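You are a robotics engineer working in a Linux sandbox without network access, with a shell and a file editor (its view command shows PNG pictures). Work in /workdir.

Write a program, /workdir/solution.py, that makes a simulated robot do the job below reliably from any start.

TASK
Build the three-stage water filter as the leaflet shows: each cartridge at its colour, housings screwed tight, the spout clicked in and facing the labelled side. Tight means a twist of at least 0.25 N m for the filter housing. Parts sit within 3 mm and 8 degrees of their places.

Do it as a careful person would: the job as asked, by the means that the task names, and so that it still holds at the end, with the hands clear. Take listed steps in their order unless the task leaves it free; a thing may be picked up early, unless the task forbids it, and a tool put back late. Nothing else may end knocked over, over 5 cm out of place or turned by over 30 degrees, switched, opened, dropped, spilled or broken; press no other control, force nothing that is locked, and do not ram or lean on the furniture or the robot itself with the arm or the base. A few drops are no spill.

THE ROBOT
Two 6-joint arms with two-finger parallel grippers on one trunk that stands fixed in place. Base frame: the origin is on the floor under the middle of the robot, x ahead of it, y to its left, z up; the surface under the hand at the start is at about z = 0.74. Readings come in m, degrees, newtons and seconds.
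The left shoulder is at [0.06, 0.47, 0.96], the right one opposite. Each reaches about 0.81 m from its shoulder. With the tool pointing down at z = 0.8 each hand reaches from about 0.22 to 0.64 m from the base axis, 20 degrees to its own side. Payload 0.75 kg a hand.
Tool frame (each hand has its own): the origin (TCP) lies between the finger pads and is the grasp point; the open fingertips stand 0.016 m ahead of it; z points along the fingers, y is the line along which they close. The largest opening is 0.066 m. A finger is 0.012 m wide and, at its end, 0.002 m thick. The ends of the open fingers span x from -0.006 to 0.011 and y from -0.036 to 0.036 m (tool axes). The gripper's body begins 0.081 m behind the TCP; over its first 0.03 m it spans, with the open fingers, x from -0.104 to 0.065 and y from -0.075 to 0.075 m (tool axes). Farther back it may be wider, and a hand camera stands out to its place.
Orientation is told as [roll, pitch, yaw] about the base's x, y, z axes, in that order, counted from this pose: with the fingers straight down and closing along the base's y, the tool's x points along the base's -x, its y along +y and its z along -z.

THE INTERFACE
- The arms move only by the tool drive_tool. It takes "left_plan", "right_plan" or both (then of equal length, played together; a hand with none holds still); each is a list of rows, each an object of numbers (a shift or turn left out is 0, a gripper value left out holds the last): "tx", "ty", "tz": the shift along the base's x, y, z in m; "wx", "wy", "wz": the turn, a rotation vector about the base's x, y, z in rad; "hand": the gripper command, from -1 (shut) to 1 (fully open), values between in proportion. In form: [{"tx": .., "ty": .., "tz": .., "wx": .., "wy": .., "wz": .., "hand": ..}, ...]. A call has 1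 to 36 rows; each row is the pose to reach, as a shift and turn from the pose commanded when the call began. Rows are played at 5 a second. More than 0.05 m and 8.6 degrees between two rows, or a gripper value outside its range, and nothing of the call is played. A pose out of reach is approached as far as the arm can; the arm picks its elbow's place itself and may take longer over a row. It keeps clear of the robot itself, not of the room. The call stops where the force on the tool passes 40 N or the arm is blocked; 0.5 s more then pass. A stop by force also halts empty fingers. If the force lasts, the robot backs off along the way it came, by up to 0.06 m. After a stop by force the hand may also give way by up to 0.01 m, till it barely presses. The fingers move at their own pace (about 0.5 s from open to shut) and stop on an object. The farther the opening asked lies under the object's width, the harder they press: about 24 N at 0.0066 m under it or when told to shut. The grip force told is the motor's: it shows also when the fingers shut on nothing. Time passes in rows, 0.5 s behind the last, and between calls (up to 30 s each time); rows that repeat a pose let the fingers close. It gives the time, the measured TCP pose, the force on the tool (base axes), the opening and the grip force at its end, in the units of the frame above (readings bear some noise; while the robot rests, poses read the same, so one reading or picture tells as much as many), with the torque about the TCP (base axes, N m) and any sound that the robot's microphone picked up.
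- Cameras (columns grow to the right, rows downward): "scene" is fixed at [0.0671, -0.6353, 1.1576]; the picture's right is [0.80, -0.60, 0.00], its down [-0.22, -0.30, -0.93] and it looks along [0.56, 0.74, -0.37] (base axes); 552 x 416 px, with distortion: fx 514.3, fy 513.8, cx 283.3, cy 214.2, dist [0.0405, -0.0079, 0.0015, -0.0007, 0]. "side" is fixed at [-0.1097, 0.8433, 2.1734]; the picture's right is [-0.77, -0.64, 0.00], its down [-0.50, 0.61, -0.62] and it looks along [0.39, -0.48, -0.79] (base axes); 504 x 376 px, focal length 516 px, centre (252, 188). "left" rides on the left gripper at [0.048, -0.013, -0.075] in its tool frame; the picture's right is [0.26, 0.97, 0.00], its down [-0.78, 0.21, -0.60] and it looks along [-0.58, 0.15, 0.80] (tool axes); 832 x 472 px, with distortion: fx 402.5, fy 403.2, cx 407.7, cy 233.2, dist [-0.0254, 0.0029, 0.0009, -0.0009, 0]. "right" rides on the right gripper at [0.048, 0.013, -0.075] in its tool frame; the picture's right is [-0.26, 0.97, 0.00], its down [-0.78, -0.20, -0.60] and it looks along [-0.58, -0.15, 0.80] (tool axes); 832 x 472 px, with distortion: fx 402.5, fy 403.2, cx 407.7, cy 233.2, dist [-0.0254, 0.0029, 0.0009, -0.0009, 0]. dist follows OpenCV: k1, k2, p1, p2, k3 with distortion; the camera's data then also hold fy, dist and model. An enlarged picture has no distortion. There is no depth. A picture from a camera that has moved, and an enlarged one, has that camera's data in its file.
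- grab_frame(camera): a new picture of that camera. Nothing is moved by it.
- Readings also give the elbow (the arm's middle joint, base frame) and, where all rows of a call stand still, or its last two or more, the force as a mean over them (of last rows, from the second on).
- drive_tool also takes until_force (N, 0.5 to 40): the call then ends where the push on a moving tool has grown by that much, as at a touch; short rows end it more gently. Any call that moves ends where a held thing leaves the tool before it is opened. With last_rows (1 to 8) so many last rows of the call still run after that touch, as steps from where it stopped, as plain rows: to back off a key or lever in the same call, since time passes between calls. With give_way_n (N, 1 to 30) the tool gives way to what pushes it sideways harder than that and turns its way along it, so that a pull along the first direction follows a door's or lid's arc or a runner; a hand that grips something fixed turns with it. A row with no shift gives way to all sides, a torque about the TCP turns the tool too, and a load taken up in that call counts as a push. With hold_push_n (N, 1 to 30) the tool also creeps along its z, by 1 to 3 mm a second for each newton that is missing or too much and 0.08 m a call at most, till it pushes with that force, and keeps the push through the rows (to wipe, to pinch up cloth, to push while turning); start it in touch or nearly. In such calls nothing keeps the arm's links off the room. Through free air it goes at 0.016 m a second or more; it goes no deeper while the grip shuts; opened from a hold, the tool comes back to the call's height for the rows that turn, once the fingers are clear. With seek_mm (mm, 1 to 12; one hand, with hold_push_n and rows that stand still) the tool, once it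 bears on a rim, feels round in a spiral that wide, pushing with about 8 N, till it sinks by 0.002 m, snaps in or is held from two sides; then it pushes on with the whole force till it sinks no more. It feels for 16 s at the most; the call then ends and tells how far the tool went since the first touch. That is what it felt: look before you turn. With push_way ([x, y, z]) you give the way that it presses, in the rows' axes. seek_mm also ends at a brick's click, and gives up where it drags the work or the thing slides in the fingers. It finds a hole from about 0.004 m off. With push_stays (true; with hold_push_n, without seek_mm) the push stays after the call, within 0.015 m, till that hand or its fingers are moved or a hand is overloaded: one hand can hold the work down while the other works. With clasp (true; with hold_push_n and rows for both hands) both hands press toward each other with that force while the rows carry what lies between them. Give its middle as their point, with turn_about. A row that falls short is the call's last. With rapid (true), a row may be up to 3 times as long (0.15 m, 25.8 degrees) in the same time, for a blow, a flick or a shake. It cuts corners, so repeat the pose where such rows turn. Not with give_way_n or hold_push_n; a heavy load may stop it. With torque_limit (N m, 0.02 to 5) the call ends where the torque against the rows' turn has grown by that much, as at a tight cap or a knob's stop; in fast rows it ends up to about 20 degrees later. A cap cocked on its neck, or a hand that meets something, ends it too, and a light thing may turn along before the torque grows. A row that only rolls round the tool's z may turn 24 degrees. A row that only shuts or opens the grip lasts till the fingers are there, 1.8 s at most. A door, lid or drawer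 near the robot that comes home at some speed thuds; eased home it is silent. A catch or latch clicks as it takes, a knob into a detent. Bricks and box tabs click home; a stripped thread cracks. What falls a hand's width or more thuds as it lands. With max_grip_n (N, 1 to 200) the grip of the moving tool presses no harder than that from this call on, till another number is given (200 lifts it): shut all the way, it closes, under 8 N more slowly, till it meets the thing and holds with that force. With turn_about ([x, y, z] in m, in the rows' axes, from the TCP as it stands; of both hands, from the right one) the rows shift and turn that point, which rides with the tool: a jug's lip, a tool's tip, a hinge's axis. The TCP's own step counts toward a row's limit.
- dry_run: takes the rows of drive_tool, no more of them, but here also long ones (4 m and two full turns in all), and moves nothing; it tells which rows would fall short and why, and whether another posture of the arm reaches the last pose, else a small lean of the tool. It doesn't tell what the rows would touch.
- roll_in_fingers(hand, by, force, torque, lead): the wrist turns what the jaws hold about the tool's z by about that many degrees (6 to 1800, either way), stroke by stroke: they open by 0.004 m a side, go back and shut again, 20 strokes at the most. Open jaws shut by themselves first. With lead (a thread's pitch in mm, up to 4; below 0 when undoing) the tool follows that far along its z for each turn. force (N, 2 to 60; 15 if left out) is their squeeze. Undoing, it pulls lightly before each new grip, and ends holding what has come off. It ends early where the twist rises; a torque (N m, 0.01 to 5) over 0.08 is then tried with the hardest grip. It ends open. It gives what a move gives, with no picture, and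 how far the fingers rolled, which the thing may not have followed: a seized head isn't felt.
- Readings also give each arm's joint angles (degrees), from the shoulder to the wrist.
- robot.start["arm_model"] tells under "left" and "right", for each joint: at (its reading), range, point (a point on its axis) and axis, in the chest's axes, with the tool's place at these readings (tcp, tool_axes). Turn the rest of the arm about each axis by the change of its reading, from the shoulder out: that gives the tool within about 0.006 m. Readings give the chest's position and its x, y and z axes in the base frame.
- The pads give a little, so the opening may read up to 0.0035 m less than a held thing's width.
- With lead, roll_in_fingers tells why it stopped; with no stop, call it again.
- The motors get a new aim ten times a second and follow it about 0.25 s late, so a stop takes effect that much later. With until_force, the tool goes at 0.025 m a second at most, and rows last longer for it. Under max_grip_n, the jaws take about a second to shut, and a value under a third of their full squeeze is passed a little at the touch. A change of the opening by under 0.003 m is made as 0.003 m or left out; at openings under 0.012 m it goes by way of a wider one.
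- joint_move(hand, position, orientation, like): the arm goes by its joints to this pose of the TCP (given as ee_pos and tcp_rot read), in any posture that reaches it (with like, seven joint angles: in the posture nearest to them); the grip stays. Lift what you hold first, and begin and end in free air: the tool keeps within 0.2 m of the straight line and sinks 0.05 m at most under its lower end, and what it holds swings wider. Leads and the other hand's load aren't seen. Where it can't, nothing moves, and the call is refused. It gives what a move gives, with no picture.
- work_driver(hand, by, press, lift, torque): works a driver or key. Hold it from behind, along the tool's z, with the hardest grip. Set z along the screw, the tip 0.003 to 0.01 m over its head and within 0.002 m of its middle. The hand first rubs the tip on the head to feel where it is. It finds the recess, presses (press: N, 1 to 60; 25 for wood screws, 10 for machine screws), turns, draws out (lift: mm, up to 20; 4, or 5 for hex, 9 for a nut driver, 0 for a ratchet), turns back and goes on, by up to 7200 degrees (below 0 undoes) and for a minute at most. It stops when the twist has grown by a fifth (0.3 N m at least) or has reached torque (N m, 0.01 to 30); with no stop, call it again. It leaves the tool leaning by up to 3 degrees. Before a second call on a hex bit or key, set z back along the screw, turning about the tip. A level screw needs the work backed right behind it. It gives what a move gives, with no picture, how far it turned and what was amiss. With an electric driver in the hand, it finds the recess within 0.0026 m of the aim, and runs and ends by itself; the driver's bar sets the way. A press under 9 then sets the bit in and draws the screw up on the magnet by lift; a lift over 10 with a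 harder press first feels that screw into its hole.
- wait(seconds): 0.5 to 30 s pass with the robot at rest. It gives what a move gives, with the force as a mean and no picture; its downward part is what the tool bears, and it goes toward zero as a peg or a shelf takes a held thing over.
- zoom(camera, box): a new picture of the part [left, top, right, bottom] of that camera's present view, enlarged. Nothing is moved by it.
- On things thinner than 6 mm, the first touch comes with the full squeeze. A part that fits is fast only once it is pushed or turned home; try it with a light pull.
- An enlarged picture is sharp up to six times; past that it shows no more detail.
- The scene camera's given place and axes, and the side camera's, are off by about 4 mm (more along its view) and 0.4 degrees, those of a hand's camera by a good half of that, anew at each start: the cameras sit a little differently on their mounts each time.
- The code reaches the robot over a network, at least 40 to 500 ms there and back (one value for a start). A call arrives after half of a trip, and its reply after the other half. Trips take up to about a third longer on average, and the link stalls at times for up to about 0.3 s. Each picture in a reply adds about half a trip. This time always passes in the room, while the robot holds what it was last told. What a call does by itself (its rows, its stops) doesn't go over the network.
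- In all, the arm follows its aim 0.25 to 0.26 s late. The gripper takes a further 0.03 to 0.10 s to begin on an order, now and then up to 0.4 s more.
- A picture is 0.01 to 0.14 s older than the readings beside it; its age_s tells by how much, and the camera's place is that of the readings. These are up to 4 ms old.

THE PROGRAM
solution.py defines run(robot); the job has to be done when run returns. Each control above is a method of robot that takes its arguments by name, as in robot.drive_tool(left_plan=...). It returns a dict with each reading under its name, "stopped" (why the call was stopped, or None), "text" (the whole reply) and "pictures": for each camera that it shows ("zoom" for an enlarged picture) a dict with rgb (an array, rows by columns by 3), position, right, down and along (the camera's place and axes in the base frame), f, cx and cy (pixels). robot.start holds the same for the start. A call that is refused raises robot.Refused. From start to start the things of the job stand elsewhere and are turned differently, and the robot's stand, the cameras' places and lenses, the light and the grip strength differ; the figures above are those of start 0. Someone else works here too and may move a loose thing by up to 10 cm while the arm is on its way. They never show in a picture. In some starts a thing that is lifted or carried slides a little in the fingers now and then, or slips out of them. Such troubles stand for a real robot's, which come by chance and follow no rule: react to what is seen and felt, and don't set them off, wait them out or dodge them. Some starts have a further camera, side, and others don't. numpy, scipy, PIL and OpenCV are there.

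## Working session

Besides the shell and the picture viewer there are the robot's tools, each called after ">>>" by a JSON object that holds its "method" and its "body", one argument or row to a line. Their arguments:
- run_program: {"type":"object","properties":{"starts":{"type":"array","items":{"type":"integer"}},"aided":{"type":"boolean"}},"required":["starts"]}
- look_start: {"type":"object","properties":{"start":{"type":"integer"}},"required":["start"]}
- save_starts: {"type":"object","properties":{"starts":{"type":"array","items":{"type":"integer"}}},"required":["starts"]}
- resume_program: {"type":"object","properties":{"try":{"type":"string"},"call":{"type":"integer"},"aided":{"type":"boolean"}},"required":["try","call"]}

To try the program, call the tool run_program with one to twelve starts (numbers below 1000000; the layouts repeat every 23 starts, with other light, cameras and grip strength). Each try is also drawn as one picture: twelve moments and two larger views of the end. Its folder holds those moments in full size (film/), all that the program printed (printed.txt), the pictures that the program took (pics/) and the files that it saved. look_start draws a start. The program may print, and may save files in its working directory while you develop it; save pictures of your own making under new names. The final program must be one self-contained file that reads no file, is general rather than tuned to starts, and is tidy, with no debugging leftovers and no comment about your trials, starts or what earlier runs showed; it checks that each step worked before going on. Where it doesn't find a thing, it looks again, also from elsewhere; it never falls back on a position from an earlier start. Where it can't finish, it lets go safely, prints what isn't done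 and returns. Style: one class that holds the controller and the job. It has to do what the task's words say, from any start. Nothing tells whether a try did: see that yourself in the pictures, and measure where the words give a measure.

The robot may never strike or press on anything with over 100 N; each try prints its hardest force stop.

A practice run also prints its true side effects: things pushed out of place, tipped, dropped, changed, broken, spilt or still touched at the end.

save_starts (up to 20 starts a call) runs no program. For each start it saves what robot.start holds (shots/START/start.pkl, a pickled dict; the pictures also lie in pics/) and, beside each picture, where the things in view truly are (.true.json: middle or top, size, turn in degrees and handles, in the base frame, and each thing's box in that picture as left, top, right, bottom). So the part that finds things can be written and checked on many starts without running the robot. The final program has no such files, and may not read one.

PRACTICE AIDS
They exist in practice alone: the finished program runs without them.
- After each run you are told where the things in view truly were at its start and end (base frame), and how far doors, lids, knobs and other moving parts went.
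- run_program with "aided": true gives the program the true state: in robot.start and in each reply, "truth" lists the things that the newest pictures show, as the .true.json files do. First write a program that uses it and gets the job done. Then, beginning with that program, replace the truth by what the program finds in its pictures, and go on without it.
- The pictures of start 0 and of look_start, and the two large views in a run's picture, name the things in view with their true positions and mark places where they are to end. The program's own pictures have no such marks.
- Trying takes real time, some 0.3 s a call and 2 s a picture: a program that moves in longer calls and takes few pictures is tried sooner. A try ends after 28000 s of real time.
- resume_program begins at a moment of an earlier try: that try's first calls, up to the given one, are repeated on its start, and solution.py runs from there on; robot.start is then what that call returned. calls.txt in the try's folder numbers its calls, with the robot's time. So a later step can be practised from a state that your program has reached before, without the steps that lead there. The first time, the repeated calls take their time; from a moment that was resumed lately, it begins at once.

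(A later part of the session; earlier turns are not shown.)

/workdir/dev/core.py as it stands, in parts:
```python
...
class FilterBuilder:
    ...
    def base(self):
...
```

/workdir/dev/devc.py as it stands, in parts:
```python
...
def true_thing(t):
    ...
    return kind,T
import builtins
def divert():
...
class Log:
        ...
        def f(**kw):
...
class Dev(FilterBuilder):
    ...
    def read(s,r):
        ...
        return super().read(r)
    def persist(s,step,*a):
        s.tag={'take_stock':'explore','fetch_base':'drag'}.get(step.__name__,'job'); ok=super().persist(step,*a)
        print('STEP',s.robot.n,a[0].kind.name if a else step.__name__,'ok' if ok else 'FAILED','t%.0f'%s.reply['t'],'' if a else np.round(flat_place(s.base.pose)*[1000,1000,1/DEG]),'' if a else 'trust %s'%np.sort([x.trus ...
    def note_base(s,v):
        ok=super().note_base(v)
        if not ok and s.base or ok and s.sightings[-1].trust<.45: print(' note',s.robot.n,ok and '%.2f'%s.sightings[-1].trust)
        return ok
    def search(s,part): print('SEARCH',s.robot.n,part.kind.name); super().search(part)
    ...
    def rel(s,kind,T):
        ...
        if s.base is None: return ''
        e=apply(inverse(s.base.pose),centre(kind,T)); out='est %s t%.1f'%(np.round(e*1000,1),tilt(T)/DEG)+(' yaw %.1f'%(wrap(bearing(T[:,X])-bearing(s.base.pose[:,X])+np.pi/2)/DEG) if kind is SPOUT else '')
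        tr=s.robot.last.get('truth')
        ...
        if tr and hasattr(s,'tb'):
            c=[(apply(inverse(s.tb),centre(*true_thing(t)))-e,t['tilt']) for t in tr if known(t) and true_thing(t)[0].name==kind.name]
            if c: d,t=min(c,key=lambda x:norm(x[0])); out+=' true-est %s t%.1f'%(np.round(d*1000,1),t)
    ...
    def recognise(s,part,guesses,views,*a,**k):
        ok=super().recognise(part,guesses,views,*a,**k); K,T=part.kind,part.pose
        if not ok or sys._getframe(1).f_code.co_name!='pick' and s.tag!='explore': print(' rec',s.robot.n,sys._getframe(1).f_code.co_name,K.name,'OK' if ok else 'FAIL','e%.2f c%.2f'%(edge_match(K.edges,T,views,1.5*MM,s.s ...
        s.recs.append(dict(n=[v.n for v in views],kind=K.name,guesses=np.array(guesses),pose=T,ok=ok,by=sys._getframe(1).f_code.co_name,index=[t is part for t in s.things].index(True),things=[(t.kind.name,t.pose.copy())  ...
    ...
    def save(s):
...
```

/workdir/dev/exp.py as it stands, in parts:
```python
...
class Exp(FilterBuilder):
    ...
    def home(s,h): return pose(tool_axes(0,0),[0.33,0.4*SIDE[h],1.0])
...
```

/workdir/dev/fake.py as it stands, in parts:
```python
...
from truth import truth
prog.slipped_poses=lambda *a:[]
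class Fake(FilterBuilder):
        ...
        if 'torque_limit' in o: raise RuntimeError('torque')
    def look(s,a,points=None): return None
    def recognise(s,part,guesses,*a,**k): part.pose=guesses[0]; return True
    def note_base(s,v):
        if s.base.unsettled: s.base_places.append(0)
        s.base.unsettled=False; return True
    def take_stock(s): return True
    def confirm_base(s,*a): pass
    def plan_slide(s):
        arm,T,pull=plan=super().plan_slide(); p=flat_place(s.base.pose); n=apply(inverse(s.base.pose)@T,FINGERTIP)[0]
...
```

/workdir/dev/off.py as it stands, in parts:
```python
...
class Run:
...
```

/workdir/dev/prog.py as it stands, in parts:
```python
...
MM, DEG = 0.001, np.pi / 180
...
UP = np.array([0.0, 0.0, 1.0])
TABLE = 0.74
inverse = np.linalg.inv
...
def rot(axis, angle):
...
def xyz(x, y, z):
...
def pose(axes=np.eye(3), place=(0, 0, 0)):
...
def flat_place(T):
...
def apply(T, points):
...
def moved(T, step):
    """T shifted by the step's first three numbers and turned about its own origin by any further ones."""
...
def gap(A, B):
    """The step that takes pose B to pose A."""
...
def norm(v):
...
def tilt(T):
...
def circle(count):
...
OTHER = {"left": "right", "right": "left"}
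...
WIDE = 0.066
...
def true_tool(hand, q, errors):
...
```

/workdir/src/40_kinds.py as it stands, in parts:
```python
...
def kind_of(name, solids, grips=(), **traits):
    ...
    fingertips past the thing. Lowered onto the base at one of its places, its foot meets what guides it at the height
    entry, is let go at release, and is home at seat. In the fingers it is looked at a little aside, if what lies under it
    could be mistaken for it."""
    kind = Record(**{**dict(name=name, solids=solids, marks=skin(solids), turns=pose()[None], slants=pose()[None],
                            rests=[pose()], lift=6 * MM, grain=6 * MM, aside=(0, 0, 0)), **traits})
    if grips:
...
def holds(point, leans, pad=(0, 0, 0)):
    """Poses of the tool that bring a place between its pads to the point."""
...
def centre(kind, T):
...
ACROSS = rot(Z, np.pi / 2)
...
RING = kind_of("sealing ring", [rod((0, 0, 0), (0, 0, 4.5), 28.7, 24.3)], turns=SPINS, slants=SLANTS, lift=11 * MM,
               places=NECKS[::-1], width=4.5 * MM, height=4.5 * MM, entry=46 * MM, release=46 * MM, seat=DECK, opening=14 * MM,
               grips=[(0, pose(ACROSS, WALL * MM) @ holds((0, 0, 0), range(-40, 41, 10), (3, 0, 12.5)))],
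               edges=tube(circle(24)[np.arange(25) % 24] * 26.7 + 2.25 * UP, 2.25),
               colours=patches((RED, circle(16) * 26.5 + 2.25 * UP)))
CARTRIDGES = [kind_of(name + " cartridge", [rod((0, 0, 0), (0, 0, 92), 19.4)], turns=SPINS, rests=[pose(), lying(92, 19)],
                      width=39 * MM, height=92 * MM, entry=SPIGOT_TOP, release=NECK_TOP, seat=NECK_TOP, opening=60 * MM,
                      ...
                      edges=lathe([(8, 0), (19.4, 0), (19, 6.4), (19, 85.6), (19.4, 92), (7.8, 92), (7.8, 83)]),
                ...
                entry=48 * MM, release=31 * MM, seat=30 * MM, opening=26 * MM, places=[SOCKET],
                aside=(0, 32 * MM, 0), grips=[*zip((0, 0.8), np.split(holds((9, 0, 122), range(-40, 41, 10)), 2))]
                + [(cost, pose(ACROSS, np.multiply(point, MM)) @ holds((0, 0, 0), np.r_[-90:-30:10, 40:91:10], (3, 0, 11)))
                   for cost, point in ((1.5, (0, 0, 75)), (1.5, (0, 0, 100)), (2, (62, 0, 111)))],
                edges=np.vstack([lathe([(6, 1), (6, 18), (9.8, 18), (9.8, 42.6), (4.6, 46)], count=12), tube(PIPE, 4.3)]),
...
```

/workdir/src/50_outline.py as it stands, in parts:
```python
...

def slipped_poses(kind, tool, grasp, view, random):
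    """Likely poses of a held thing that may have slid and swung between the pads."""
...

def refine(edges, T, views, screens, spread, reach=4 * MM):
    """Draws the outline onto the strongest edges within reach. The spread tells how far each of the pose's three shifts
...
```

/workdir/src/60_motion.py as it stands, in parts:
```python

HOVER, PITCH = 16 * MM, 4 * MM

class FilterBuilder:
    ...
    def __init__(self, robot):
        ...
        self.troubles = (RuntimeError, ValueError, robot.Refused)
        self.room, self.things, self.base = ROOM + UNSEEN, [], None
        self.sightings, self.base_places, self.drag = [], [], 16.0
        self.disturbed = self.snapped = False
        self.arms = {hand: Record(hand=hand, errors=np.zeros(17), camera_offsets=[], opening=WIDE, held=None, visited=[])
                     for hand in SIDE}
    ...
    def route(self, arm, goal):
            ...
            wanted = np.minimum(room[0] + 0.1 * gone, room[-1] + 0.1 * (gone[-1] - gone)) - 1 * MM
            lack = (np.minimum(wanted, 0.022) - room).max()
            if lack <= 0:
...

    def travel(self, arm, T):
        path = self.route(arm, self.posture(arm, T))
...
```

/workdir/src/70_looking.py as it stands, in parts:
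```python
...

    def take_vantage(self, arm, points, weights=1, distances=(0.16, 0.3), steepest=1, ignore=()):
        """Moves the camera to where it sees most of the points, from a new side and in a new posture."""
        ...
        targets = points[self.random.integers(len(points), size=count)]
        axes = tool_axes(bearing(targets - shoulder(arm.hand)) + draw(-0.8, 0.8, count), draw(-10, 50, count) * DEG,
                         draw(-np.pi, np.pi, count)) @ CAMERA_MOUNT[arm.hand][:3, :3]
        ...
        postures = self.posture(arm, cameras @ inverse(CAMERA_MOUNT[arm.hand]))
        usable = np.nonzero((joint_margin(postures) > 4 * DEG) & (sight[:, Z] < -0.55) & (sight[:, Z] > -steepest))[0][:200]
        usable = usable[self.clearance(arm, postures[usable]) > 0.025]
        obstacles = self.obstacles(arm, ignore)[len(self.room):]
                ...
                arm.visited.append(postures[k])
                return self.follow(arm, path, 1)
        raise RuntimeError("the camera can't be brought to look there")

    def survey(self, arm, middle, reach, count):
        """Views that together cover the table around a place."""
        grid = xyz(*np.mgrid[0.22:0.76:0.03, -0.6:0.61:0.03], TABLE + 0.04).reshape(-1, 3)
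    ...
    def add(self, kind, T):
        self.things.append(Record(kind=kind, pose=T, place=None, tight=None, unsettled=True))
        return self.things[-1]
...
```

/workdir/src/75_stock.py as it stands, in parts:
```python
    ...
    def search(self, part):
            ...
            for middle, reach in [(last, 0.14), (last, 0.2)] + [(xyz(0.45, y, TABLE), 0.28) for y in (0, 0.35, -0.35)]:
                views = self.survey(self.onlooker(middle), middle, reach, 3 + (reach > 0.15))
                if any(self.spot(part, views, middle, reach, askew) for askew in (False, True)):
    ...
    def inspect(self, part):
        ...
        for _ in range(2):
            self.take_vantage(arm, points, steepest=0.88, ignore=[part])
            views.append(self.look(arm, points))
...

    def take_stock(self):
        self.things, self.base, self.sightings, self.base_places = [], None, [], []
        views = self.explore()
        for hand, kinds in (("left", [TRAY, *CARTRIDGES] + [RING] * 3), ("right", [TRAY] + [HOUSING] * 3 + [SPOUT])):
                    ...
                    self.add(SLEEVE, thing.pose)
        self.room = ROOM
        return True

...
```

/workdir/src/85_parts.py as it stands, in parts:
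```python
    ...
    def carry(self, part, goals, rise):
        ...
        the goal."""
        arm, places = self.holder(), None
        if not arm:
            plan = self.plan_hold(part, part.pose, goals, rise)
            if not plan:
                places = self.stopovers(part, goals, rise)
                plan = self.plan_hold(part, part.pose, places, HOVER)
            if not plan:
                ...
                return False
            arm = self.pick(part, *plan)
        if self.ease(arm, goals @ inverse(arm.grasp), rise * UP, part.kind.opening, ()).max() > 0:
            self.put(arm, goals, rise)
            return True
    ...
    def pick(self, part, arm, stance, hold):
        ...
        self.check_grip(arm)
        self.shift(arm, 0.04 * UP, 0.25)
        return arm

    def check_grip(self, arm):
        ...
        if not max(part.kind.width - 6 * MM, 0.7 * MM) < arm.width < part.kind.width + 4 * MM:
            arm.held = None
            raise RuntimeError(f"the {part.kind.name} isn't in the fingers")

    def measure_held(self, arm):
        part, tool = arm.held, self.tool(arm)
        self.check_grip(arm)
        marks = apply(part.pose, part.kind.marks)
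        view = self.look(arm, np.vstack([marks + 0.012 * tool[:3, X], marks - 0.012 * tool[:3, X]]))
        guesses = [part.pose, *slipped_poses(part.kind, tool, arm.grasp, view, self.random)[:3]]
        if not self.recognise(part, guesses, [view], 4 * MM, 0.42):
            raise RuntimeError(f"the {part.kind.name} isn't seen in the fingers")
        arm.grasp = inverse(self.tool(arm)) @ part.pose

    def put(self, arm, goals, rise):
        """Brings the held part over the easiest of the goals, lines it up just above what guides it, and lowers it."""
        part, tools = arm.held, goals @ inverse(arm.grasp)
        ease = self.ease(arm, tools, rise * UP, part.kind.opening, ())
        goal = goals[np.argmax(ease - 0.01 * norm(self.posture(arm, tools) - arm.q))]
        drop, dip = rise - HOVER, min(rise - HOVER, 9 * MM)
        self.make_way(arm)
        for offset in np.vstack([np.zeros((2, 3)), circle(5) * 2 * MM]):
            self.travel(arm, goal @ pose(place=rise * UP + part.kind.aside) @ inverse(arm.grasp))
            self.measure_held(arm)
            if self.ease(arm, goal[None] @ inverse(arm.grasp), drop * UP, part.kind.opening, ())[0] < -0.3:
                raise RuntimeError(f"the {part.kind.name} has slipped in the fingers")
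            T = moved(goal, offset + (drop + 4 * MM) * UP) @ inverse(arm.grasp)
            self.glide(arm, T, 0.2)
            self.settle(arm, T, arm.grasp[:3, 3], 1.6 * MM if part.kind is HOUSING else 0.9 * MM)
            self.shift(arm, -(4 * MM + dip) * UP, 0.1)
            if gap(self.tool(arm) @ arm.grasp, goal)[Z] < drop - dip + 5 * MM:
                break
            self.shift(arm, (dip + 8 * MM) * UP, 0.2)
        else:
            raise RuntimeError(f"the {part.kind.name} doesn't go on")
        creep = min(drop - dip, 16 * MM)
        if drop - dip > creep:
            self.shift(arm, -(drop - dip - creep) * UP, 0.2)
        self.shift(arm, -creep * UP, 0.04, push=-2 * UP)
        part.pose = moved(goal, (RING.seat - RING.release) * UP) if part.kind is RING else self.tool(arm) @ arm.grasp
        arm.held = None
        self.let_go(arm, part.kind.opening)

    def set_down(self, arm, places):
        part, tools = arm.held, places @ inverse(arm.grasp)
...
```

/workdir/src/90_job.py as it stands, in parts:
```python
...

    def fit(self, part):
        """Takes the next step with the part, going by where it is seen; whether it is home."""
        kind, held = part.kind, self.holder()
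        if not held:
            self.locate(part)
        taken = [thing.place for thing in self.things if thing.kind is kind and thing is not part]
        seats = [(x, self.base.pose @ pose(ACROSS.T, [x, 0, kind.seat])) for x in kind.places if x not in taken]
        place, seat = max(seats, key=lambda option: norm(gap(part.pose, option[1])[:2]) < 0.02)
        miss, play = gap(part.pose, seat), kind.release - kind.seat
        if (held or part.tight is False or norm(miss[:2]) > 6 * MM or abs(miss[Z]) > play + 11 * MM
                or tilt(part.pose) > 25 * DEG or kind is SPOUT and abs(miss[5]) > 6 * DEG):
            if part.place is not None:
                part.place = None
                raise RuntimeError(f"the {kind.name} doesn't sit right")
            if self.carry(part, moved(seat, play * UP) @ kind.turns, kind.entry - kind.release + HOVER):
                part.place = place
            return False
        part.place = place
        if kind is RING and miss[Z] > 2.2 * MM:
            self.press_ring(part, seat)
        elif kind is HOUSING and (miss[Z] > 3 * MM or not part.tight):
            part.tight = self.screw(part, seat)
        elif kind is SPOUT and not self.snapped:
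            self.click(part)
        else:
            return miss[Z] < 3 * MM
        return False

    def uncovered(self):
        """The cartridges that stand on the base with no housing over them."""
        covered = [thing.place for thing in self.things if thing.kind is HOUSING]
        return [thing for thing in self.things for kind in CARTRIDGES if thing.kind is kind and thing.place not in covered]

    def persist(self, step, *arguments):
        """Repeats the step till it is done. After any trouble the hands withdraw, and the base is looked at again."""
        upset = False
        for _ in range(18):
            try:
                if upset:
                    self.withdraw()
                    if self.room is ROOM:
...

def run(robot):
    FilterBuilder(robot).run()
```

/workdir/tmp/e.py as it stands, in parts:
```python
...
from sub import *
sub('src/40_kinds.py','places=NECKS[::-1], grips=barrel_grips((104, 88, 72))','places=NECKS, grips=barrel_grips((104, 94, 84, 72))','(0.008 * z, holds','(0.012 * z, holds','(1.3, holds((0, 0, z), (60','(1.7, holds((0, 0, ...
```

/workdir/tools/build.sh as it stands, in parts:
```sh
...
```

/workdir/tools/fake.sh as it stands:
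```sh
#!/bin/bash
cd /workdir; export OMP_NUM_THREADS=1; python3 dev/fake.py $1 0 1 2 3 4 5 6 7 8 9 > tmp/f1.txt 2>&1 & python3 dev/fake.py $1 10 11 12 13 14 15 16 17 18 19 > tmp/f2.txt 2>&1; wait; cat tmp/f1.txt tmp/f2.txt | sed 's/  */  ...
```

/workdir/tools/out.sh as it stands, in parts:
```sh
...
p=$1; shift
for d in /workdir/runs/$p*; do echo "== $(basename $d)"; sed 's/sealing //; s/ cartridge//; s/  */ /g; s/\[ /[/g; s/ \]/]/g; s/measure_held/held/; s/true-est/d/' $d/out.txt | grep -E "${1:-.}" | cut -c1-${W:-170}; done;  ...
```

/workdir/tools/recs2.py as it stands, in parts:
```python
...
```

View /workdir/tmp/a.png

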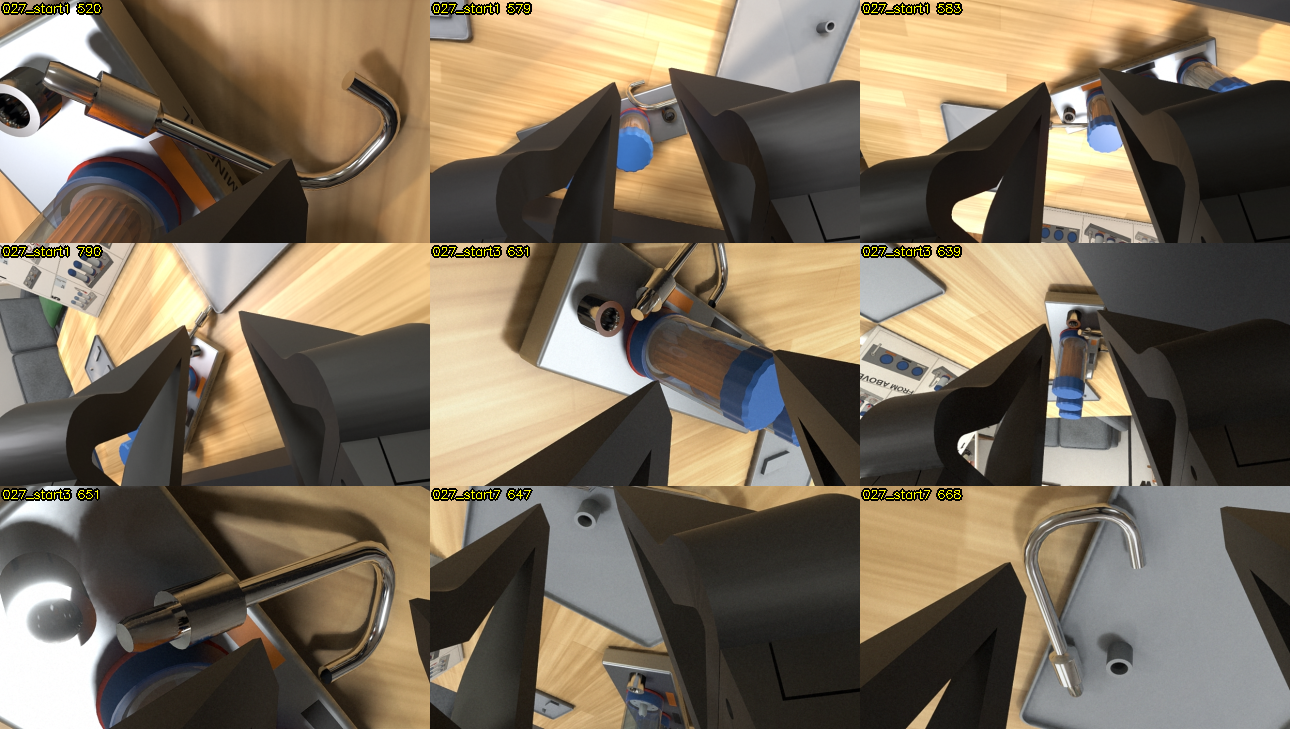

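```bash
cd /workdir && cp -r src tmp/src_027 && python3 - <<'EOF'
import sys; sys.path.insert(0,'tools')
from sub import *
sub('src/40_kinds.py',
'''                aside=(0, 32 * MM, 0), grips=[*zip((0, 0.8), np.split(holds((9, 0, 122), range(-40, 41, 10)), 2))]
''','''                grips=[(0, holds((9, 0, 122), range(-40, 41, 10)))]
''',
'rests=[pose()], lift=6 * MM, grain=6 * MM, aside=(0, 0, 0))','rests=[pose()], lift=6 * MM, grain=6 * MM)',
''' In the fingers it is looked at a little aside, if what lies under it
    could be mistaken for it."""''','"""',
'((1.5, (0, 0, 75)), (1.5, (0, 0, 100)), (2, (62, 0, 111)))','((1, (0, 0, 75)), (1, (0, 0, 100)), (1.5, (62, 0, 111)))')
between('src/50_outline.py','def slipped_poses','def refine','''def slipped_poses(kind, tool, grasp, views, random):
    """Likely poses of a held thing that may have slid, swung and rolled between the pads."""
    def posed(values):
        x, z, swing, roll = values.T
        return tool @ pose(rot(Y, swing), xyz(x, 0, z)) @ grasp @ pose(rot(Z, roll))

    guesses = random.normal(size=(2500, 4)) * random.uniform(0.3, 2, (2500, 1)) * [10 * MM, 10 * MM, 12 * DEG, 12 * DEG]
    return best_poses(kind, views, posed, guesses, [2 * MM, 2 * MM, 3 * DEG, 5 * DEG], random)


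''')
sub('src/70_looking.py',
'distances=(0.16, 0.3), steepest=1, ignore=()):','distances=(0.16, 0.3), slopes=(0.55, 1), ignore=()):',
'draw(-10, 50, count) * DEG','draw(-10, 60, count) * DEG',
'''(sight[:, Z] < -0.55) & (sight[:, Z] > -steepest))[0][:200]
        usable = usable[self.clearance(arm, postures[usable]) > 0.025]''','''(np.digitize(-sight[:, Z], slopes) == 1))[0][:200]
        usable = usable[self.clearance(arm, postures[usable], WIDE) > 0.025]''',
'''                return self.follow(arm, path, 1)
''','''                self.follow(arm, path, 1)
                if arm.opening < WIDE:
                    self.grip(arm, WIDE)
                return
''',
'place=None, tight=None, unsettled=True))','place=None, home=False, tries=0, tight=None, unsettled=True))')
sub('src/60_motion.py','np.minimum(wanted, 0.022)','np.minimum(wanted, 0.035 if arm.held else 0.022)','HOVER, PITCH = 16 * MM','HOVER, PITCH = 28 * MM',
'self.room, self.things, self.base = ROOM + UNSEEN, [], None','self.room, self.things, self.parts, self.base = ROOM + UNSEEN, [], [], None')
sub('src/75_stock.py','steepest=0.88','slopes=(0.55, 0.88)','3 + (reach > 0.15))','5)',
'''        self.room = ROOM
''','''        handy = sorted(self.things, key=lambda thing: (tilt(thing.pose) > 1, thing.pose[X, 3]))
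        self.parts = [thing for kind in (RING, *CARTRIDGES[::-1], HOUSING, SPOUT) for thing in handy if thing.kind is kind]
        self.room = ROOM
''','''    def take_stock(self):
''','''    def take_stock(self):
        """Finds all things, and lists the parts in the leaflet's order."""
''')
between('src/85_parts.py','    def measure_held','    def set_down','''    def measure_held(self, arm):
        """Finds how the part sits in the fingers. Unless the hand's own camera leaves no doubt, the other hand looks too."""
        self.check_grip(arm)
        part, kind, other = arm.held, arm.held.kind, self.arms[OTHER[arm.hand]]
        marks = apply(part.pose, kind.marks)
        points = np.vstack([marks + 0.012 * side * (self.tool(arm)[:3, X] + UP) for side in (-1, 1)])
        views = [self.look(arm, points)]
        tool = self.tool(arm)

        def found(least_edges):
            guesses = [tool @ arm.grasp, *slipped_poses(kind, tool, arm.grasp, views, self.random)[:3]]
            return self.recognise(part, guesses, views, 4 * MM, least_edges)

        if kind is HOUSING or kind is SPOUT or not found(0.68) or norm(apply(part.pose, kind.marks) - marks).mean() > 5 * MM:
            for _ in range(2):
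                self.take_vantage(other, points, distances=(0.18, 0.36), slopes=(0.2, 0.75), ignore=[part])
                views.append(self.look(other, points))
                views[-1].free &= free_of_fingers(views[-1], tool, arm.width)
            self.park(other)
            self.check_grip(arm)
            if not found(0.45):
                raise RuntimeError(f"the {kind.name} isn't seen in the fingers")
        arm.grasp = inverse(tool) @ part.pose

    def line_up(self, arm, goal, tolerance):
        T = goal @ inverse(arm.grasp)
        if self.ease(arm, T[None], 0 * UP, arm.width, ())[0] < -0.3:
            raise RuntimeError(f"the {arm.held.kind.name} has slipped in the fingers")
        self.glide(arm, T, 0.2)
        self.settle(arm, T, arm.grasp[:3, 3], tolerance)

    def put(self, arm, goals, rise):
        """Brings the held part over the easiest of the goals, lines it up just above what guides it, and lowers it."""
        part, kind, tools = arm.held, arm.held.kind, goals @ inverse(arm.grasp)
        goal = goals[np.argmax(self.ease(arm, tools, rise * UP, kind.opening, ()) - 0.01 * norm(self.posture(arm, tools) - arm.q))]
        self.make_way(arm)
        self.travel(arm, moved(goal, rise * UP) @ inverse(arm.grasp))
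        self.measure_held(arm)
        above = rise - HOVER + 4 * MM
        entered = max(above - 13 * MM, 0)
        near = min(entered, 16 * MM)
        offset = circle(5)[2 * part.tries % 5] * np.clip(part.tries - 2, 0, 3) * 0.5 * MM
        self.line_up(arm, moved(goal, offset + above * UP), 1.6 * MM if kind is HOUSING else 0.9 * MM)
        try:
            self.shift(arm, (entered - above) * UP, 0.1)
            if gap(self.tool(arm) @ arm.grasp, goal)[Z] < entered + 5 * MM:
                self.shift(arm, (near - entered) * UP, 0.2)
                self.measure_held(arm)
            if abs(gap(self.tool(arm) @ arm.grasp, moved(goal, near * UP))[:3] * [1, 1, 0.7]).max() > 6 * MM:
                raise RuntimeError(f"the {kind.name} doesn't go on")
            self.line_up(arm, moved(goal, near * UP), 1.5 * MM)
        except RuntimeError:
            self.shift(arm, (rise - gap(self.tool(arm) @ arm.grasp, goal)[Z]) * UP, 0.2)
            raise
        self.shift(arm, -near * UP, 0.04, push=-2 * UP)
        part.pose = moved(goal, (RING.seat - RING.release) * UP) if kind is RING else self.tool(arm) @ arm.grasp
        arm.held = None
        self.let_go(arm, kind.opening)

''')
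sub('src/85_parts.py',
'''        arm, places = self.holder(), None
        if not arm:
''','''        arm, places = self.holder(), None
        if arm and arm.held is not part:
            self.set_down(arm, self.resting_places(arm.held))
            return False
        if not arm:
''',
'''            arm = self.pick(part, *plan)
''','''            arm = self.pick(part, *plan)
            self.shift(arm, (max(rise, 0.04) if norm(gap(part.pose, goals[0])[:2]) < 0.02 else 0.04) * UP, 0.25)
''','''        self.shift(arm, 0.04 * UP, 0.25)
        return arm
''','''        return arm
''',
'''            arm.held = None
            raise RuntimeError(f"the {part.kind.name} isn't in the fingers")''','''            arm.held, part.pose, self.lost = None, pose(place=[*part.pose[:2, 3], TABLE]), part
            raise RuntimeError(f"the {part.kind.name} isn't in the fingers")''')
sub('src/60_motion.py','''        self.disturbed = self.snapped = False
''','''        self.disturbed, self.snapped, self.lost = False, False, None
''')
between('src/90_job.py','    def fit(self','def run(robot)','''    def fit(self, part):
        """Takes the next step with the part, going by where it is seen; whether it is home."""
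        kind, held = part.kind, any(arm.held is part for arm in self.arms.values())
        if not held:
            self.locate(part)
        taken = [thing.place for thing in self.parts if thing.kind is kind and thing is not part]
        seats = [(x, self.base.pose @ pose(ACROSS.T, [x, 0, kind.seat])) for x in kind.places if x not in taken]
        place, seat = max(seats, key=lambda option: norm(gap(part.pose, option[1])[:2]) < 0.02)
        miss, play = gap(part.pose, seat), kind.release - kind.seat
        if (held or part.tight is False or norm(miss[:2]) > (3 * MM if kind is HOUSING and miss[Z] > 5 * MM else 6 * MM)
                or abs(miss[Z]) > play + 11 * MM or tilt(part.pose) > 25 * DEG or kind is SPOUT and abs(miss[5]) > 6 * DEG):
            if part.place is not None:
                part.place = None
                raise RuntimeError(f"the {kind.name} doesn't sit right")
            if not self.reopen(part) and self.carry(part, moved(seat, play * UP) @ kind.turns, kind.entry - kind.release + HOVER):
                part.place = place
            return False
        part.place = place
        if kind is RING and miss[Z] > 2.2 * MM:
            self.press_ring(part, seat)
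        elif kind is HOUSING and (miss[Z] > 3 * MM or not part.tight):
            part.tight = self.screw(part, seat)
        elif kind is SPOUT and not self.snapped:
            self.click(part)
        else:
            return miss[Z] < 3 * MM
        return False

    def reopen(self, part):
        """After trouble, cartridges with no housing over them may have been knocked; whether any have to be seen to again."""
        covered = [thing.place for thing in self.parts if thing.kind is HOUSING]
        exposed = [thing for thing in self.parts for kind in CARTRIDGES
                   if self.disturbed and thing.kind is kind and thing.home and thing.place not in covered]
        for thing in exposed:
            thing.home, thing.tries = False, 0
        self.disturbed = False
        return bool(exposed)

    def advance(self):
        """Takes a step with the first part that isn't home; whether there is nothing more that can be done."""
        part = next((part for part in self.parts if not part.home), None)
        if not part or part.tries > 24:
            return True
        part.tries += 1
        part.home = self.fit(part)
        return False

    def recover(self):
        self.withdraw()
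        lost, self.lost = self.lost, None
        if lost:
            self.search(lost)
        if self.parts:
            self.check_base()

    def persist(self, step, limit):
        """Repeats the step till it tells that it is done, and recovers from any trouble on the way."""
        upset = False
        for _ in range(limit):
            try:
                if upset:
                    self.recover()
                upset = False
                if step():
                    return True
            except self.troubles as trouble:
                print(f"Trying again, since {trouble}.")
                upset = self.disturbed = True
        return False

    def run(self):
        if self.persist(self.take_stock, 5) and self.persist(self.fetch_base, 25):
            self.persist(self.advance, 150)
        left = [part.kind.name for part in self.parts if not part.home] if self.parts else ["all parts"]
        print(f"Not fitted: {', '.join(left)}." if left else "The filter is built.")
        with suppress(*self.troubles):
            self.withdraw()
        for arm in self.arms.values():
            with suppress(*self.troubles):
                if arm.held:
                    self.set_down(arm, self.resting_places(arm.held))
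                self.park(arm)


''')
sub('src/90_job.py','self.reopen(part)','self.reopen()','def reopen(self, part)','def reopen(self)')
between('dev/devc.py','    def persist','    def note_base','''    def persist(s,step,*a):
        s.tag={'take_stock':'explore','fetch_base':'drag'}.get(step.__name__,'job'); ok=super().persist(step,*a)
        print('STEP',s.robot.n,step.__name__,'ok' if ok else 'FAILED','t%.0f'%s.reply['t'],np.round(flat_place(s.base.pose)*[1000,1000,1/DEG]),'trust %s'%np.sort([x.trust for x in s.sightings])[:4]); return ok
    def fit(s,part):
        ok=super().fit(part); ok and print('HOME',s.robot.n,part.kind.name); return ok
''')
sub('dev/devc.py','e=apply(inverse(s.base.pose),centre(kind,T));','e=apply(inverse(s.base.pose),middle(kind,T));','centre(*true_thing(t)))-e','np.array(t["centre"]))-e',
'import builtins','def middle(kind,T): return apply(T,np.array([.028,0,.0745])) if kind is SPOUT else centre(kind,T)\nimport builtins',
"K.name,'OK' if ok else 'FAIL',","K.name,'OK' if ok else 'FAIL','v%d'%len(views),","if not ok or sys._getframe(1)","if k.get('least_edges')==.7 and not ok: pass\n        elif not ok or sys._getframe(1)")
sub('dev/fake.py','def look(s,a,points=None): return None','def look(s,a,points=None): return Record(free=1)','prog.slipped_poses=lambda *a:[]','prog.slipped_poses=lambda *a:[]; prog.free_of_fingers=lambda v,*a,f=free_of_fingers:f(v,*a) if hasattr(v,"rgb") else 1',
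'def take_stock(s): return True','''def take_stock(s):
        handy = sorted(s.things, key=lambda thing: (tilt(thing.pose) > 1, thing.pose[X, 3]))
        s.parts = [thing for kind in (RING, *CARTRIDGES[::-1], HOUSING, SPOUT) for thing in handy if thing.kind is kind]; return True''')
sub('tools/out.sh','s/measure_held/held/','s/ found / held /')
EOF
tools/build.sh && tools/fake.sh 1 | awk '{print $1,$(NF-7),$(NF-6),$(NF-4)}' | tr '\n' ';'; grep -o '![^!|.]*' tmp/f1.txt tmp/f2.txt | cut -c1-80 | sort | uniq -c
```

```text
0 hLR10/80^72 sR10/10o122 702;1 hLR40/50_72 sR10/10o122 681;2 hLR50/40_84 sR10/10o122 714;3 hLR40/50_72 sR0/0o122 687;4 hR30/30_72 sR10/10o122 672;5 hLR40/50^72 sR0/0o122 678;6 hLR30/60_72 sR10/10o122 688;7 hLR14/80^72 sR0/0o122 710;8 hR20/20_72 sR0/0o122 673;9 hLR40/50_72 sR0/0o122 701;10 hLR40/50_72 sR10/10o122 683;11 hLR50/40_94 sR0/0o122 681;12 hLR50/40_84 sR10/10o122 706;13 hR20/20_72 sR0/0o122 681;14 hLR40/50_72 sR10/10o122 680;15 hLR40/50_72 sR0/0o122 686;16 hLR40/50_72 sR10/10o122 711;17 hR20/20_72 sR0/0o122 673;18 hLR61/30^104 sR0/0o122 675;19 hLR50/40_72 sR10/10o122 688;
```

```bash
cd /workdir && python3 - <<'EOF'
import sys; sys.path.insert(0,'tools')
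from sub import *
if 'def travel' not in open('dev/devc.py').read():
  sub('dev/devc.py','    def note_base(s,v):','''    drops={}
    def travel(s,arm,T):
        """practice of the recovery: lets go on the way"""
        if arm.held and s.drops.get(arm.held.kind.name,0)>0 and sys._getframe(1).f_code.co_name=='put':
            s.drops[arm.held.kind.name]-=1; path=s.route(arm,s.posture(arm,T)); f=np.random.default_rng().uniform(.1,1)
            s.follow(arm,path[:int(len(path)*f)+1],.7); s.grip(arm,min(WIDE,arm.width+.008)); s.grip(arm,0); print('FORCED',s.robot.n,arm.held.kind.name,'%.2f'%f,np.round(s.tool(arm)[:3,3]*1000))
            raise RuntimeError('forced')
        super().travel(arm,T)
    def note_base(s,v):''')
EOF
cat > solution.py <<'EOF'
import sys; sys.path.insert(0,'/workdir/dev')
from devc import *
def run(robot):
    print=divert(); c=Dev(robot); c.drops={}
    try: c.run()
    except Exception: print(traceback.format_exc())
    finally: c.save()
EOF
tools/build.sh; python3 -c "
import sys; sys.path.insert(0,'dev'); import devc"
```

```text
(no output)
```

>>> {"method": "run_program", "body": {
  "starts": [1,5,7],
  "aided": true
}}

```text
start 1: the program ran to its end; ended at 1603 s after 674 calls; force stops 0; side effects: none; picture: runs/028_start1/film.png
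truly, at the start (base frame, m): filter base middle [0.523, 0.011, 0.77], turned -13.0 degrees; sealing ring middle [0.476, 0.309, 0.753], turned -81.0 degrees; white filter cartridge middle [0.634, 0.432, 0.79], turned -81.0 degrees; sealing ring middle [0.563, 0.324, 0.753], turned -81.0 degrees; black filter cartridge middle [0.461, 0.403, 0.79], turned -81.0 degrees; sealing ring middle [0.65, 0.338, 0.753], turned -81.0 degrees; orange filter cartridge middle [0.547, 0.417, 0.79], turned -81.0 degrees; filter housing middle [0.465, -0.304, 0.772], turned 87.0 degrees; filter housing middle [0.566, -0.239, 0.801], turned -87.0 degrees; filter housing middle [0.654, -0.234, 0.801], turned -87.0 degrees; filter spout middle [0.57, -0.339, 0.818], turned -87.0 degrees
truly, at the end (base frame, m): filter base middle [0.334, -0.008, 0.77], turned -60.0 degrees; sealing ring middle [0.364, -0.06, 0.771], turned 54.0 degrees; white filter cartridge middle [0.281, 0.085, 0.831], turned -126.0 degrees; sealing ring middle [0.322, 0.013, 0.771], turned -124.0 degrees; black filter cartridge middle [0.323, 0.013, 0.831], turned -134.0 degrees; sealing ring middle [0.281, 0.086, 0.771], turned -132.0 degrees; orange filter cartridge middle [0.365, -0.06, 0.831], turned -150.0 degrees; filter housing middle [0.364, -0.06, 0.831], turned -38.0 degrees; filter housing middle [0.281, 0.086, 0.831], turned -19.0 degrees; filter housing middle [0.322, 0.013, 0.831], turned -48.0 degrees; filter spout middle [0.371, -0.13, 0.846], turned -61.0 degrees; cartridge tray middle [0.555, 0.368, 0.747], turned -80.0 degrees; housing tray middle [0.568, -0.284, 0.751], turned -87.0 degrees

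start 5: the program ran to its end; ended at 2058 s after 831 calls; force stops 1, the hardest at 40 N; side effects: trio spout is still touched; picture: runs/028_start5/film.png
truly, at the start (base frame, m): filter base middle [0.484, -0.076, 0.77], turned 11.0 degrees; sealing ring middle [0.46, 0.239, 0.753], turned -93.0 degrees; white filter cartridge middle [0.64, 0.325, 0.79], turned -93.0 degrees; sealing ring middle [0.548, 0.234, 0.753], turned -93.0 degrees; black filter cartridge middle [0.465, 0.333, 0.79], turned -93.0 degrees; sealing ring middle [0.636, 0.23, 0.753], turned -93.0 degrees; orange filter cartridge middle [0.553, 0.329, 0.79], turned -93.0 degrees; filter housing middle [0.399, -0.311, 0.768], turned 97.0 degrees; filter housing middle [0.58, -0.317, 0.801], turned -91.0 degrees; filter housing middle [0.668, -0.319, 0.801], turned -91.0 degrees; filter spout middle [0.577, -0.417, 0.818], turned -91.0 degrees
truly, at the end (base frame, m): filter base middle [0.366, 0.016, 0.77], turned -61.0 degrees; sealing ring middle [0.396, -0.036, 0.771], turned 134.0 degrees; white filter cartridge middle [0.314, 0.111, 0.831], turned 178.0 degrees; sealing ring middle [0.356, 0.037, 0.771], turned -119.0 degrees; black filter cartridge middle [0.354, 0.038, 0.831], turned -132.0 degrees; sealing ring middle [0.315, 0.111, 0.771], turned -128.0 degrees; orange filter cartridge middle [0.395, -0.036, 0.831], turned -160.0 degrees; filter housing middle [0.395, -0.036, 0.831], turned -116.0 degrees; filter housing middle [0.314, 0.111, 0.831], turned -14.0 degrees; filter housing middle [0.355, 0.038, 0.831], turned -28.0 degrees; filter spout middle [0.362, -0.313, 0.751], turned 79.0 degrees; housing tray middle [0.579, -0.362, 0.751],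 turned -92.0 degrees; cartridge tray middle [0.55, 0.279, 0.747], turned -93.0 degrees

start 7: the program ran to its end; ended at 7122 s after 2192 calls; force stops 0; side effects: none; picture: runs/028_start7/film.png
truly, at the start (base frame, m): filter base middle [0.599, 0.035, 0.77], turned 71.0 degrees; sealing ring middle [0.464, 0.331, 0.753], turned -94.0 degrees; white filter cartridge middle [0.646, 0.414, 0.79], turned -94.0 degrees; sealing ring middle [0.552, 0.325, 0.753], turned -94.0 degrees; black filter cartridge middle [0.47, 0.426, 0.79], turned -94.0 degrees; sealing ring middle [0.64, 0.319, 0.753], turned -94.0 degrees; orange filter cartridge middle [0.558, 0.42, 0.79], turned -94.0 degrees; filter housing middle [0.492, -0.257, 0.772], turned 2.0 degrees; filter housing middle [0.546, -0.24, 0.801], turned -98.0 degrees; filter housing middle [0.634, -0.252, 0.801], turned -98.0 degrees; filter spout middle [0.532, -0.339, 0.818], turned -98.0 degrees; cartridge tray middle [0.555, 0.37, 0.747], turned -94.0 degrees; housing tray middle [0.541, -0.285, 0.751], turned -98.0 degrees
truly, at the end (base frame, m): filter base middle [0.313, 0.024, 0.77], turned -64.0 degrees; sealing ring middle [0.339, -0.029, 0.771], turned -75.0 degrees; white filter cartridge middle [0.265, 0.121, 0.831], turned 165.0 degrees; sealing ring middle [0.302, 0.047, 0.771], turned -135.0 degrees; black filter cartridge middle [0.302, 0.047, 0.831], turned -130.0 degrees; sealing ring middle [0.264, 0.121, 0.771], turned -144.0 degrees; orange filter cartridge middle [0.339, -0.029, 0.831], turned -136.0 degrees; filter housing middle [0.334, -0.028, 0.842], turned 157.0 degrees; filter housing middle [0.265, 0.121, 0.831], turned -2.0 degrees; filter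 housing middle [0.302, 0.046, 0.831], turned -125.0 degrees; filter spout middle [0.532, -0.339, 0.818], turned -98.0 degrees; cartridge tray middle [0.554, 0.37, 0.747], turned -94.0 degrees; housing tray middle [0.541, -0.285, 0.751], turned -98.0 degrees
```

```bash
cd /workdir && cat > tools/brief.sh <<'EOF'
#!/bin/bash
# brief.sh RUN [regex] : first few of each kind of line
W=${W:-125} /workdir/tools/out.sh $1 "${2:-Trying|SEARCH|FAIL|Not |FORCED|PRESS|Error|SCREW [0-9]* False|CLICK}" | awk -v m=${M:-2} '/^==/{delete c} {k=$0; gsub(/[-0-9. ]+/,"",k); c[k]++; if(c[k]<=m) print}' | sed 's/Trying again, since/!/'
EOF
chmod +x tools/brief.sh; M=8 tools/brief.sh 028 'Trying|SEARCH|FAIL|Not |Error|held (hous|spout)|held.*v3|cpu'
```

```text
== 028_start1
 rec 266 held orange OK v3 e0.83 c0.88 est [61.4 -3.7 111.9] t3.2 d [-0.2 -0.4 -0.9] t3.0
 rec 361 held housing OK v3 e0.75 c0.55 est [-110.6 -4.1 223.3] t0.3 d [0.7 1.8 0.7] t0.0
 rec 374 held housing OK v3 e0.75 c0.48 est [-108.9 1.4 106.7] t1.9 d [1.9 -0.8 -2.7] t1.0
 rec 442 held housing OK v3 e0.81 c0.56 est [-24.9 0.4 194.] t1.8 d [0.8 1.9 -0.] t1.0
 rec 453 held housing OK v3 e0.77 c0.49 est [-23.9 -1.3 104.5] t3.2 d [-0.4 -0.8 -1.5] t1.0
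 rec 525 held housing OK v3 e0.82 c0.60 est [56. 0.1 219.9] t0.6 d [1. 0.6 -0.9] t1.0
 rec 538 held housing OK v3 e0.76 c0.66 est [59.4 0.3 106.5] t1.1 d [0.6 -0.3 -0.5] t1.0
 rec 609 held spout OK v3 e0.82 c0.47 est [125.1 -29.2 141.9] t1.3 yaw -0.1 d [-1. 0.3 0.1] t2.0
! the spout doesn't go on.
 rec 630 held spout OK v3 e0.82 c0.34 est [126.3 -23.2 150.] t1.0 yaw 0.6 d [-1.4 -0.4 -0.] t3.0
 rec 647 held spout OK v3 e0.82 c0.40 est [124.8 -30.4 114.1] t1.5 yaw -1.2 d [0.5 -0.4 -0.1] t1.0
cpu 82 calls 674 t 1603
== 028_start5
 rec 340 held housing OK v3 e0.77 c0.56 est [-110.2 -0.2 210.8] t2.9 d [0. -0.5 1.2] t3.0
! the housing has slipped in the fingers.
 rec 367 held housing OK v3 e0.79 c0.62 est [-107.6 -0.4 218.1] t2.3 d [-2.5 -0.3 -0.1] t1.0
 rec 378 held housing OK v3 e0.77 c0.41 est [-109.3 -1.5 106.8] t1.7 d [-0. -1.9 -2.8] t2.0
 rec 441 held housing OK v3 e0.81 c0.51 est [-23.6 -0.3 212.1] t1.2 d [-0.2 -1.4 -1.1] t1.0
 rec 451 held housing OK v3 e0.76 c0.45 est [-24.7 -3.2 112.2] t0.8 d [-1. -2. -3.2] t1.0
 rec 521 held housing OK v3 e0.78 c0.45 est [64.6 -4.7 221.3] t1.7 d [-1.7 0.7 -0.3] t0.0
 rec 532 held housing OK v3 e0.79 c0.44 est [58.6 1.1 109.1] t0.7 d [-1.3 -0.8 -2.1] t1.0
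 rec 609 held spout OK v3 e0.86 c0.19 est [122. -31.5 147.6] t1.6 yaw -1.3 d [-1.1 -0. 0.4] t1.0
 rec 620 held spout OK v3 e0.71 c0.51 est [108.2 -23.4 79.5] t1.7 yaw -34.8 d [15. -6. 35.5] t1.0
! the spout doesn't go on.
 rec 637 held spout OK v3 e0.63 c0.68 est [66.3 45.5 213.3] t58.6 yaw -27.1 d [72.5 -65.3 -23.3] t2.0
! the spout has slipped in the fingers.
! the camera can't be brought to look there.
! the camera can't be brought to look there.
! the camera can't be brought to look there.
! the camera can't be brought to look there.
! the camera can't be brought to look there.
! the camera can't be brought to look there.
! the camera can't be brought to look there.
! the camera can't be brought to look there.
Not fitted: spout.
cpu 104 calls 831 t 2058
== 028_start7
 rec 225 held ring OK v3 e0.91 c0.88 est [61. -1.2 77.5] t1.0 d [-0.1 0.4 -1.5] t1.0
 rec 409 held housing OK v3 e0.77 c0.65 est [-106.3 -0.2 220.] t1.8 d [-1. -0.9 1.] t0.0
 rec 419 held housing OK v3 e0.75 c0.59 est [-106. 0.3 105.7] t2.6 d [-0. -0.9 -2.7] t2.0
! stopped in row 9 (right hand): the held thing left the tool; the commanded pose is now the measured one.
SEARCH 487 housing
 rec 532 held housing OK v3 e0.76 c0.68 est [251.1 194.3 70.4] t89.7 d [-1.7 2.3 1.6] t90.0
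 rec 542 pick housing FAIL v1 e0.27 c0.58 est [562.3 -65.1 22.1] t97.7 d [-3.6 3.9 5.9] t90.0
! the housing is no longer where it was.
 rec 582 held housing OK v3 e0.79 c0.71 est [-27.6 14.4 221.7] t27.4 d [0.7 1. -1.7] t28.0
 rec 592 held housing OK v3 e0.77 c0.54 est [-25.8 0. 108.6] t0.4 d [1.2 -0.3 -2.6] t1.0
 rec 658 held housing OK v3 e0.80 c0.59 est [59.2 0.5 220.9] t0.8 d [0.2 0.5 -0.9] t1.0
! the housing has slipped in the fingers.
 rec 680 held housing OK v3 e0.80 c0.61 est [61.5 -1.2 219.8] t0.7 d [-1.5 0.9 -0.8] t1.0
 rec 690 held housing OK v3 e0.79 c0.58 est [61. 1.7 112.2] t0.7 d [0.7 1.6 -0.2] t0.0
! the housing doesn't sit right.
! the orange doesn't sit right.
 rec 727 pick orange FAIL v1 e0.42 c0.23 est [49.6 -44.9 38.7] t35.8 d [8.1 44.6 53.3] t2.0
! the orange is no longer where it was.
! the orange isn't in the fingers.
SEARCH 746 orange
 rec 759 spot orange FAIL v5 e0.32 c0.12 est [52.3 -34.6 46.] t0.0 d [5.4 34.2 46.] t2.0
 rec 759 spot orange FAIL v5 e0.32 c0.12 est [52.3 -34.6 46.] t0.0 d [5.4 34.2 46.] t2.0
 rec 771 spot orange FAIL v5 e0.34 c0.22 est [52.3 -34.6 46.] t0.0 d [5.4 34.2 46.] t2.0
 rec 771 spot orange FAIL v5 e0.34 c0.22 est [52.3 -34.6 46.] t0.0 d [5.4 34.2 46.] t2.0
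 rec 781 spot orange FAIL v5 e0.23 c0.09 est [52.3 -34.6 46.] t0.0 d [5.4 34.2 46.] t2.0
 rec 781 spot orange FAIL v5 e0.23 c0.09 est [52.3 -34.6 46.] t0.0 d [5.4 34.2 46.] t2.0
 rec 793 spot orange FAIL v5 e0.06 c0.00 est [52.3 -34.6 46.] t0.0 d [5.4 34.2 46.] t2.0
 rec 793 spot orange FAIL v5 e0.06 c0.00 est [52.3 -34.6 46.] t0.0 d [5.4 34.2 46.] t2.0
! the orange isn't to be seen.
 rec 820 inspect orange FAIL v2 e0.37 c0.22 est [52.3 -34.6 46.] t0.0 d [5.4 34.2 46.] t2.0
SEARCH 820 orange
! the orange isn't to be seen.
 rec 890 inspect orange FAIL v2 e0.43 c0.18 est [52.3 -34.6 46.] t0.0 d [5.4 34.2 46.] t2.0
SEARCH 890 orange
! the orange isn't to be seen.
 rec 956 inspect orange FAIL v2 e0.33 c0.24 est [51.8 -33.5 46.] t0.0 d [5.9 33.2 46.] t2.0
SEARCH 956 orange
! the orange isn't to be seen.
 rec 1028 inspect orange FAIL v2 e0.26 c0.22 est [51.8 -33.5 46.] t0.0 d [5.9 33.2 46.] t2.0
SEARCH 1028 orange
! the orange isn't to be seen.
 rec 1096 inspect orange FAIL v2 e0.29 c0.22 est [51.8 -33.5 46.] t0.0 d [5.9 33.2 46.] t2.0
SEARCH 1096 orange
! the orange isn't to be seen.
! the orange isn't in the fingers.
SEARCH 1176 orange
! the orange isn't to be seen.
! the orange isn't in the fingers.
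SEARCH 1256 orange
! the orange isn't to be seen.
 rec 1324 inspect orange FAIL v2 e0.41 c0.17 est [66.6 -32.7 46.] t0.0 d [-8.9 32.4 46.] t2.0
! the orange isn't in the fingers.
 rec 1469 inspect orange FAIL v2 e0.42 c0.00 est [60.5 -24.3 46.] t0.0 d [-1.4 24.5 45.] t0.0
 rec 1538 inspect orange FAIL v2 e0.24 c0.09 est [60.5 -24.3 46.] t0.0 d [-1.4 24.5 45.] t0.0
 rec 1678 pick orange FAIL v1 e0.43 c0.12 est [43.9 -40.6 41.3] t22.3 d [15.1 40.7 49.7] t0.0
! the orange is no longer where it was.
! the orange can't be reached.
! the orange isn't in the fingers.
! the orange isn't in the fingers.
! the orange isn't in the fingers.
! the orange can't be reached.
 rec 2018 pick orange FAIL v1 e0.39 c0.23 est [55.1 -58.8 54.8] t41.8 d [4. 58.9 36.2] t0.0
! the orange is no longer where it was.
! the orange isn't in the fingers.
Not fitted: orange, housing, spout.
cpu 1031 calls 2192 t 7122
19:39
```

```bash
cd /workdir && cat > tools/foot.py <<'EOF'
"""foot.py RUN n count: the held part's foot in the base frame after the measurement at n"""
import sys; sys.path.insert(0,'/workdir/dev')
from off import *
def qs(r,hand):
    c=Record(snapped=False,arms={hand:Record()}); FilterBuilder.read(c,r); return c.arms[hand].q
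if __name__=='__main__':
  for a in sys.argv[2:]:
    name,n=a.split(':'); n=int(n); R=Run(name); r=[r for r in R.recs if r['n'][-1]==n][-1]; m=R.m[r['n'][0]]; h=m['hand']
    g=inverse(true_tool(h,m['q'],m['errors']))@r['pose']; B=inverse(dict(r['things'])['base']); print(a)
    for e in R.log[n-1:n+int(sys.argv[1])]:
        if h+'_ee_pos' in e['r']:
            T=B@true_tool(h,qs(e['r'],h),m['errors'])@g
            print(e['n'],e['call'][:5],np.round(T[:3,3]*1000,1),np.round(T[:2,2]/DEG,1),'w%.0f'%(e['r'][h+'_width']*1000),np.round(B[:3,:3]@e['r'][h+'_contact_force']))
    r=[r for r in R.recs if r['n'][-1]>n][0]; T=B@r['pose']; print(' then',r['n'],np.round(T[:3,3]*1000,1),np.round(T[:2,2]/DEG,1))
EOF
python3 tools/foot.py 7 028_start7:690 027_start5:524 028_start5:451; python3 tools/recs2.py 420 028_start5:620 028_start5:637
```

```text
Traceback (most recent call last):
  File "/workdir/tools/foot.py", line 8, in <module>
    name,n=a.split(':'); n=int(n); R=Run(name); r=[r for r in R.recs if r['n'][-1]==n][-1]; m=R.m[r['n'][0]]; h=m['hand']
                                                  ~~~~~~~~~~~~~~~~~~~~~~~~~~~~~~~~~~~~^^^^
IndexError: list index out of range
Traceback (most recent call last):
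  File "/workdir/tools/recs2.py", line 6, in <module>
    name,n=a.split(':'); R=Run(name); r=[r for r in R.recs if r['n'][-1]==int(n)][-1]
                                        ~~~~~~~~~~~~~~~~~~~~~~~~~~~~~~~~~~~~~~~~~^^^^
IndexError: list index out of range
```

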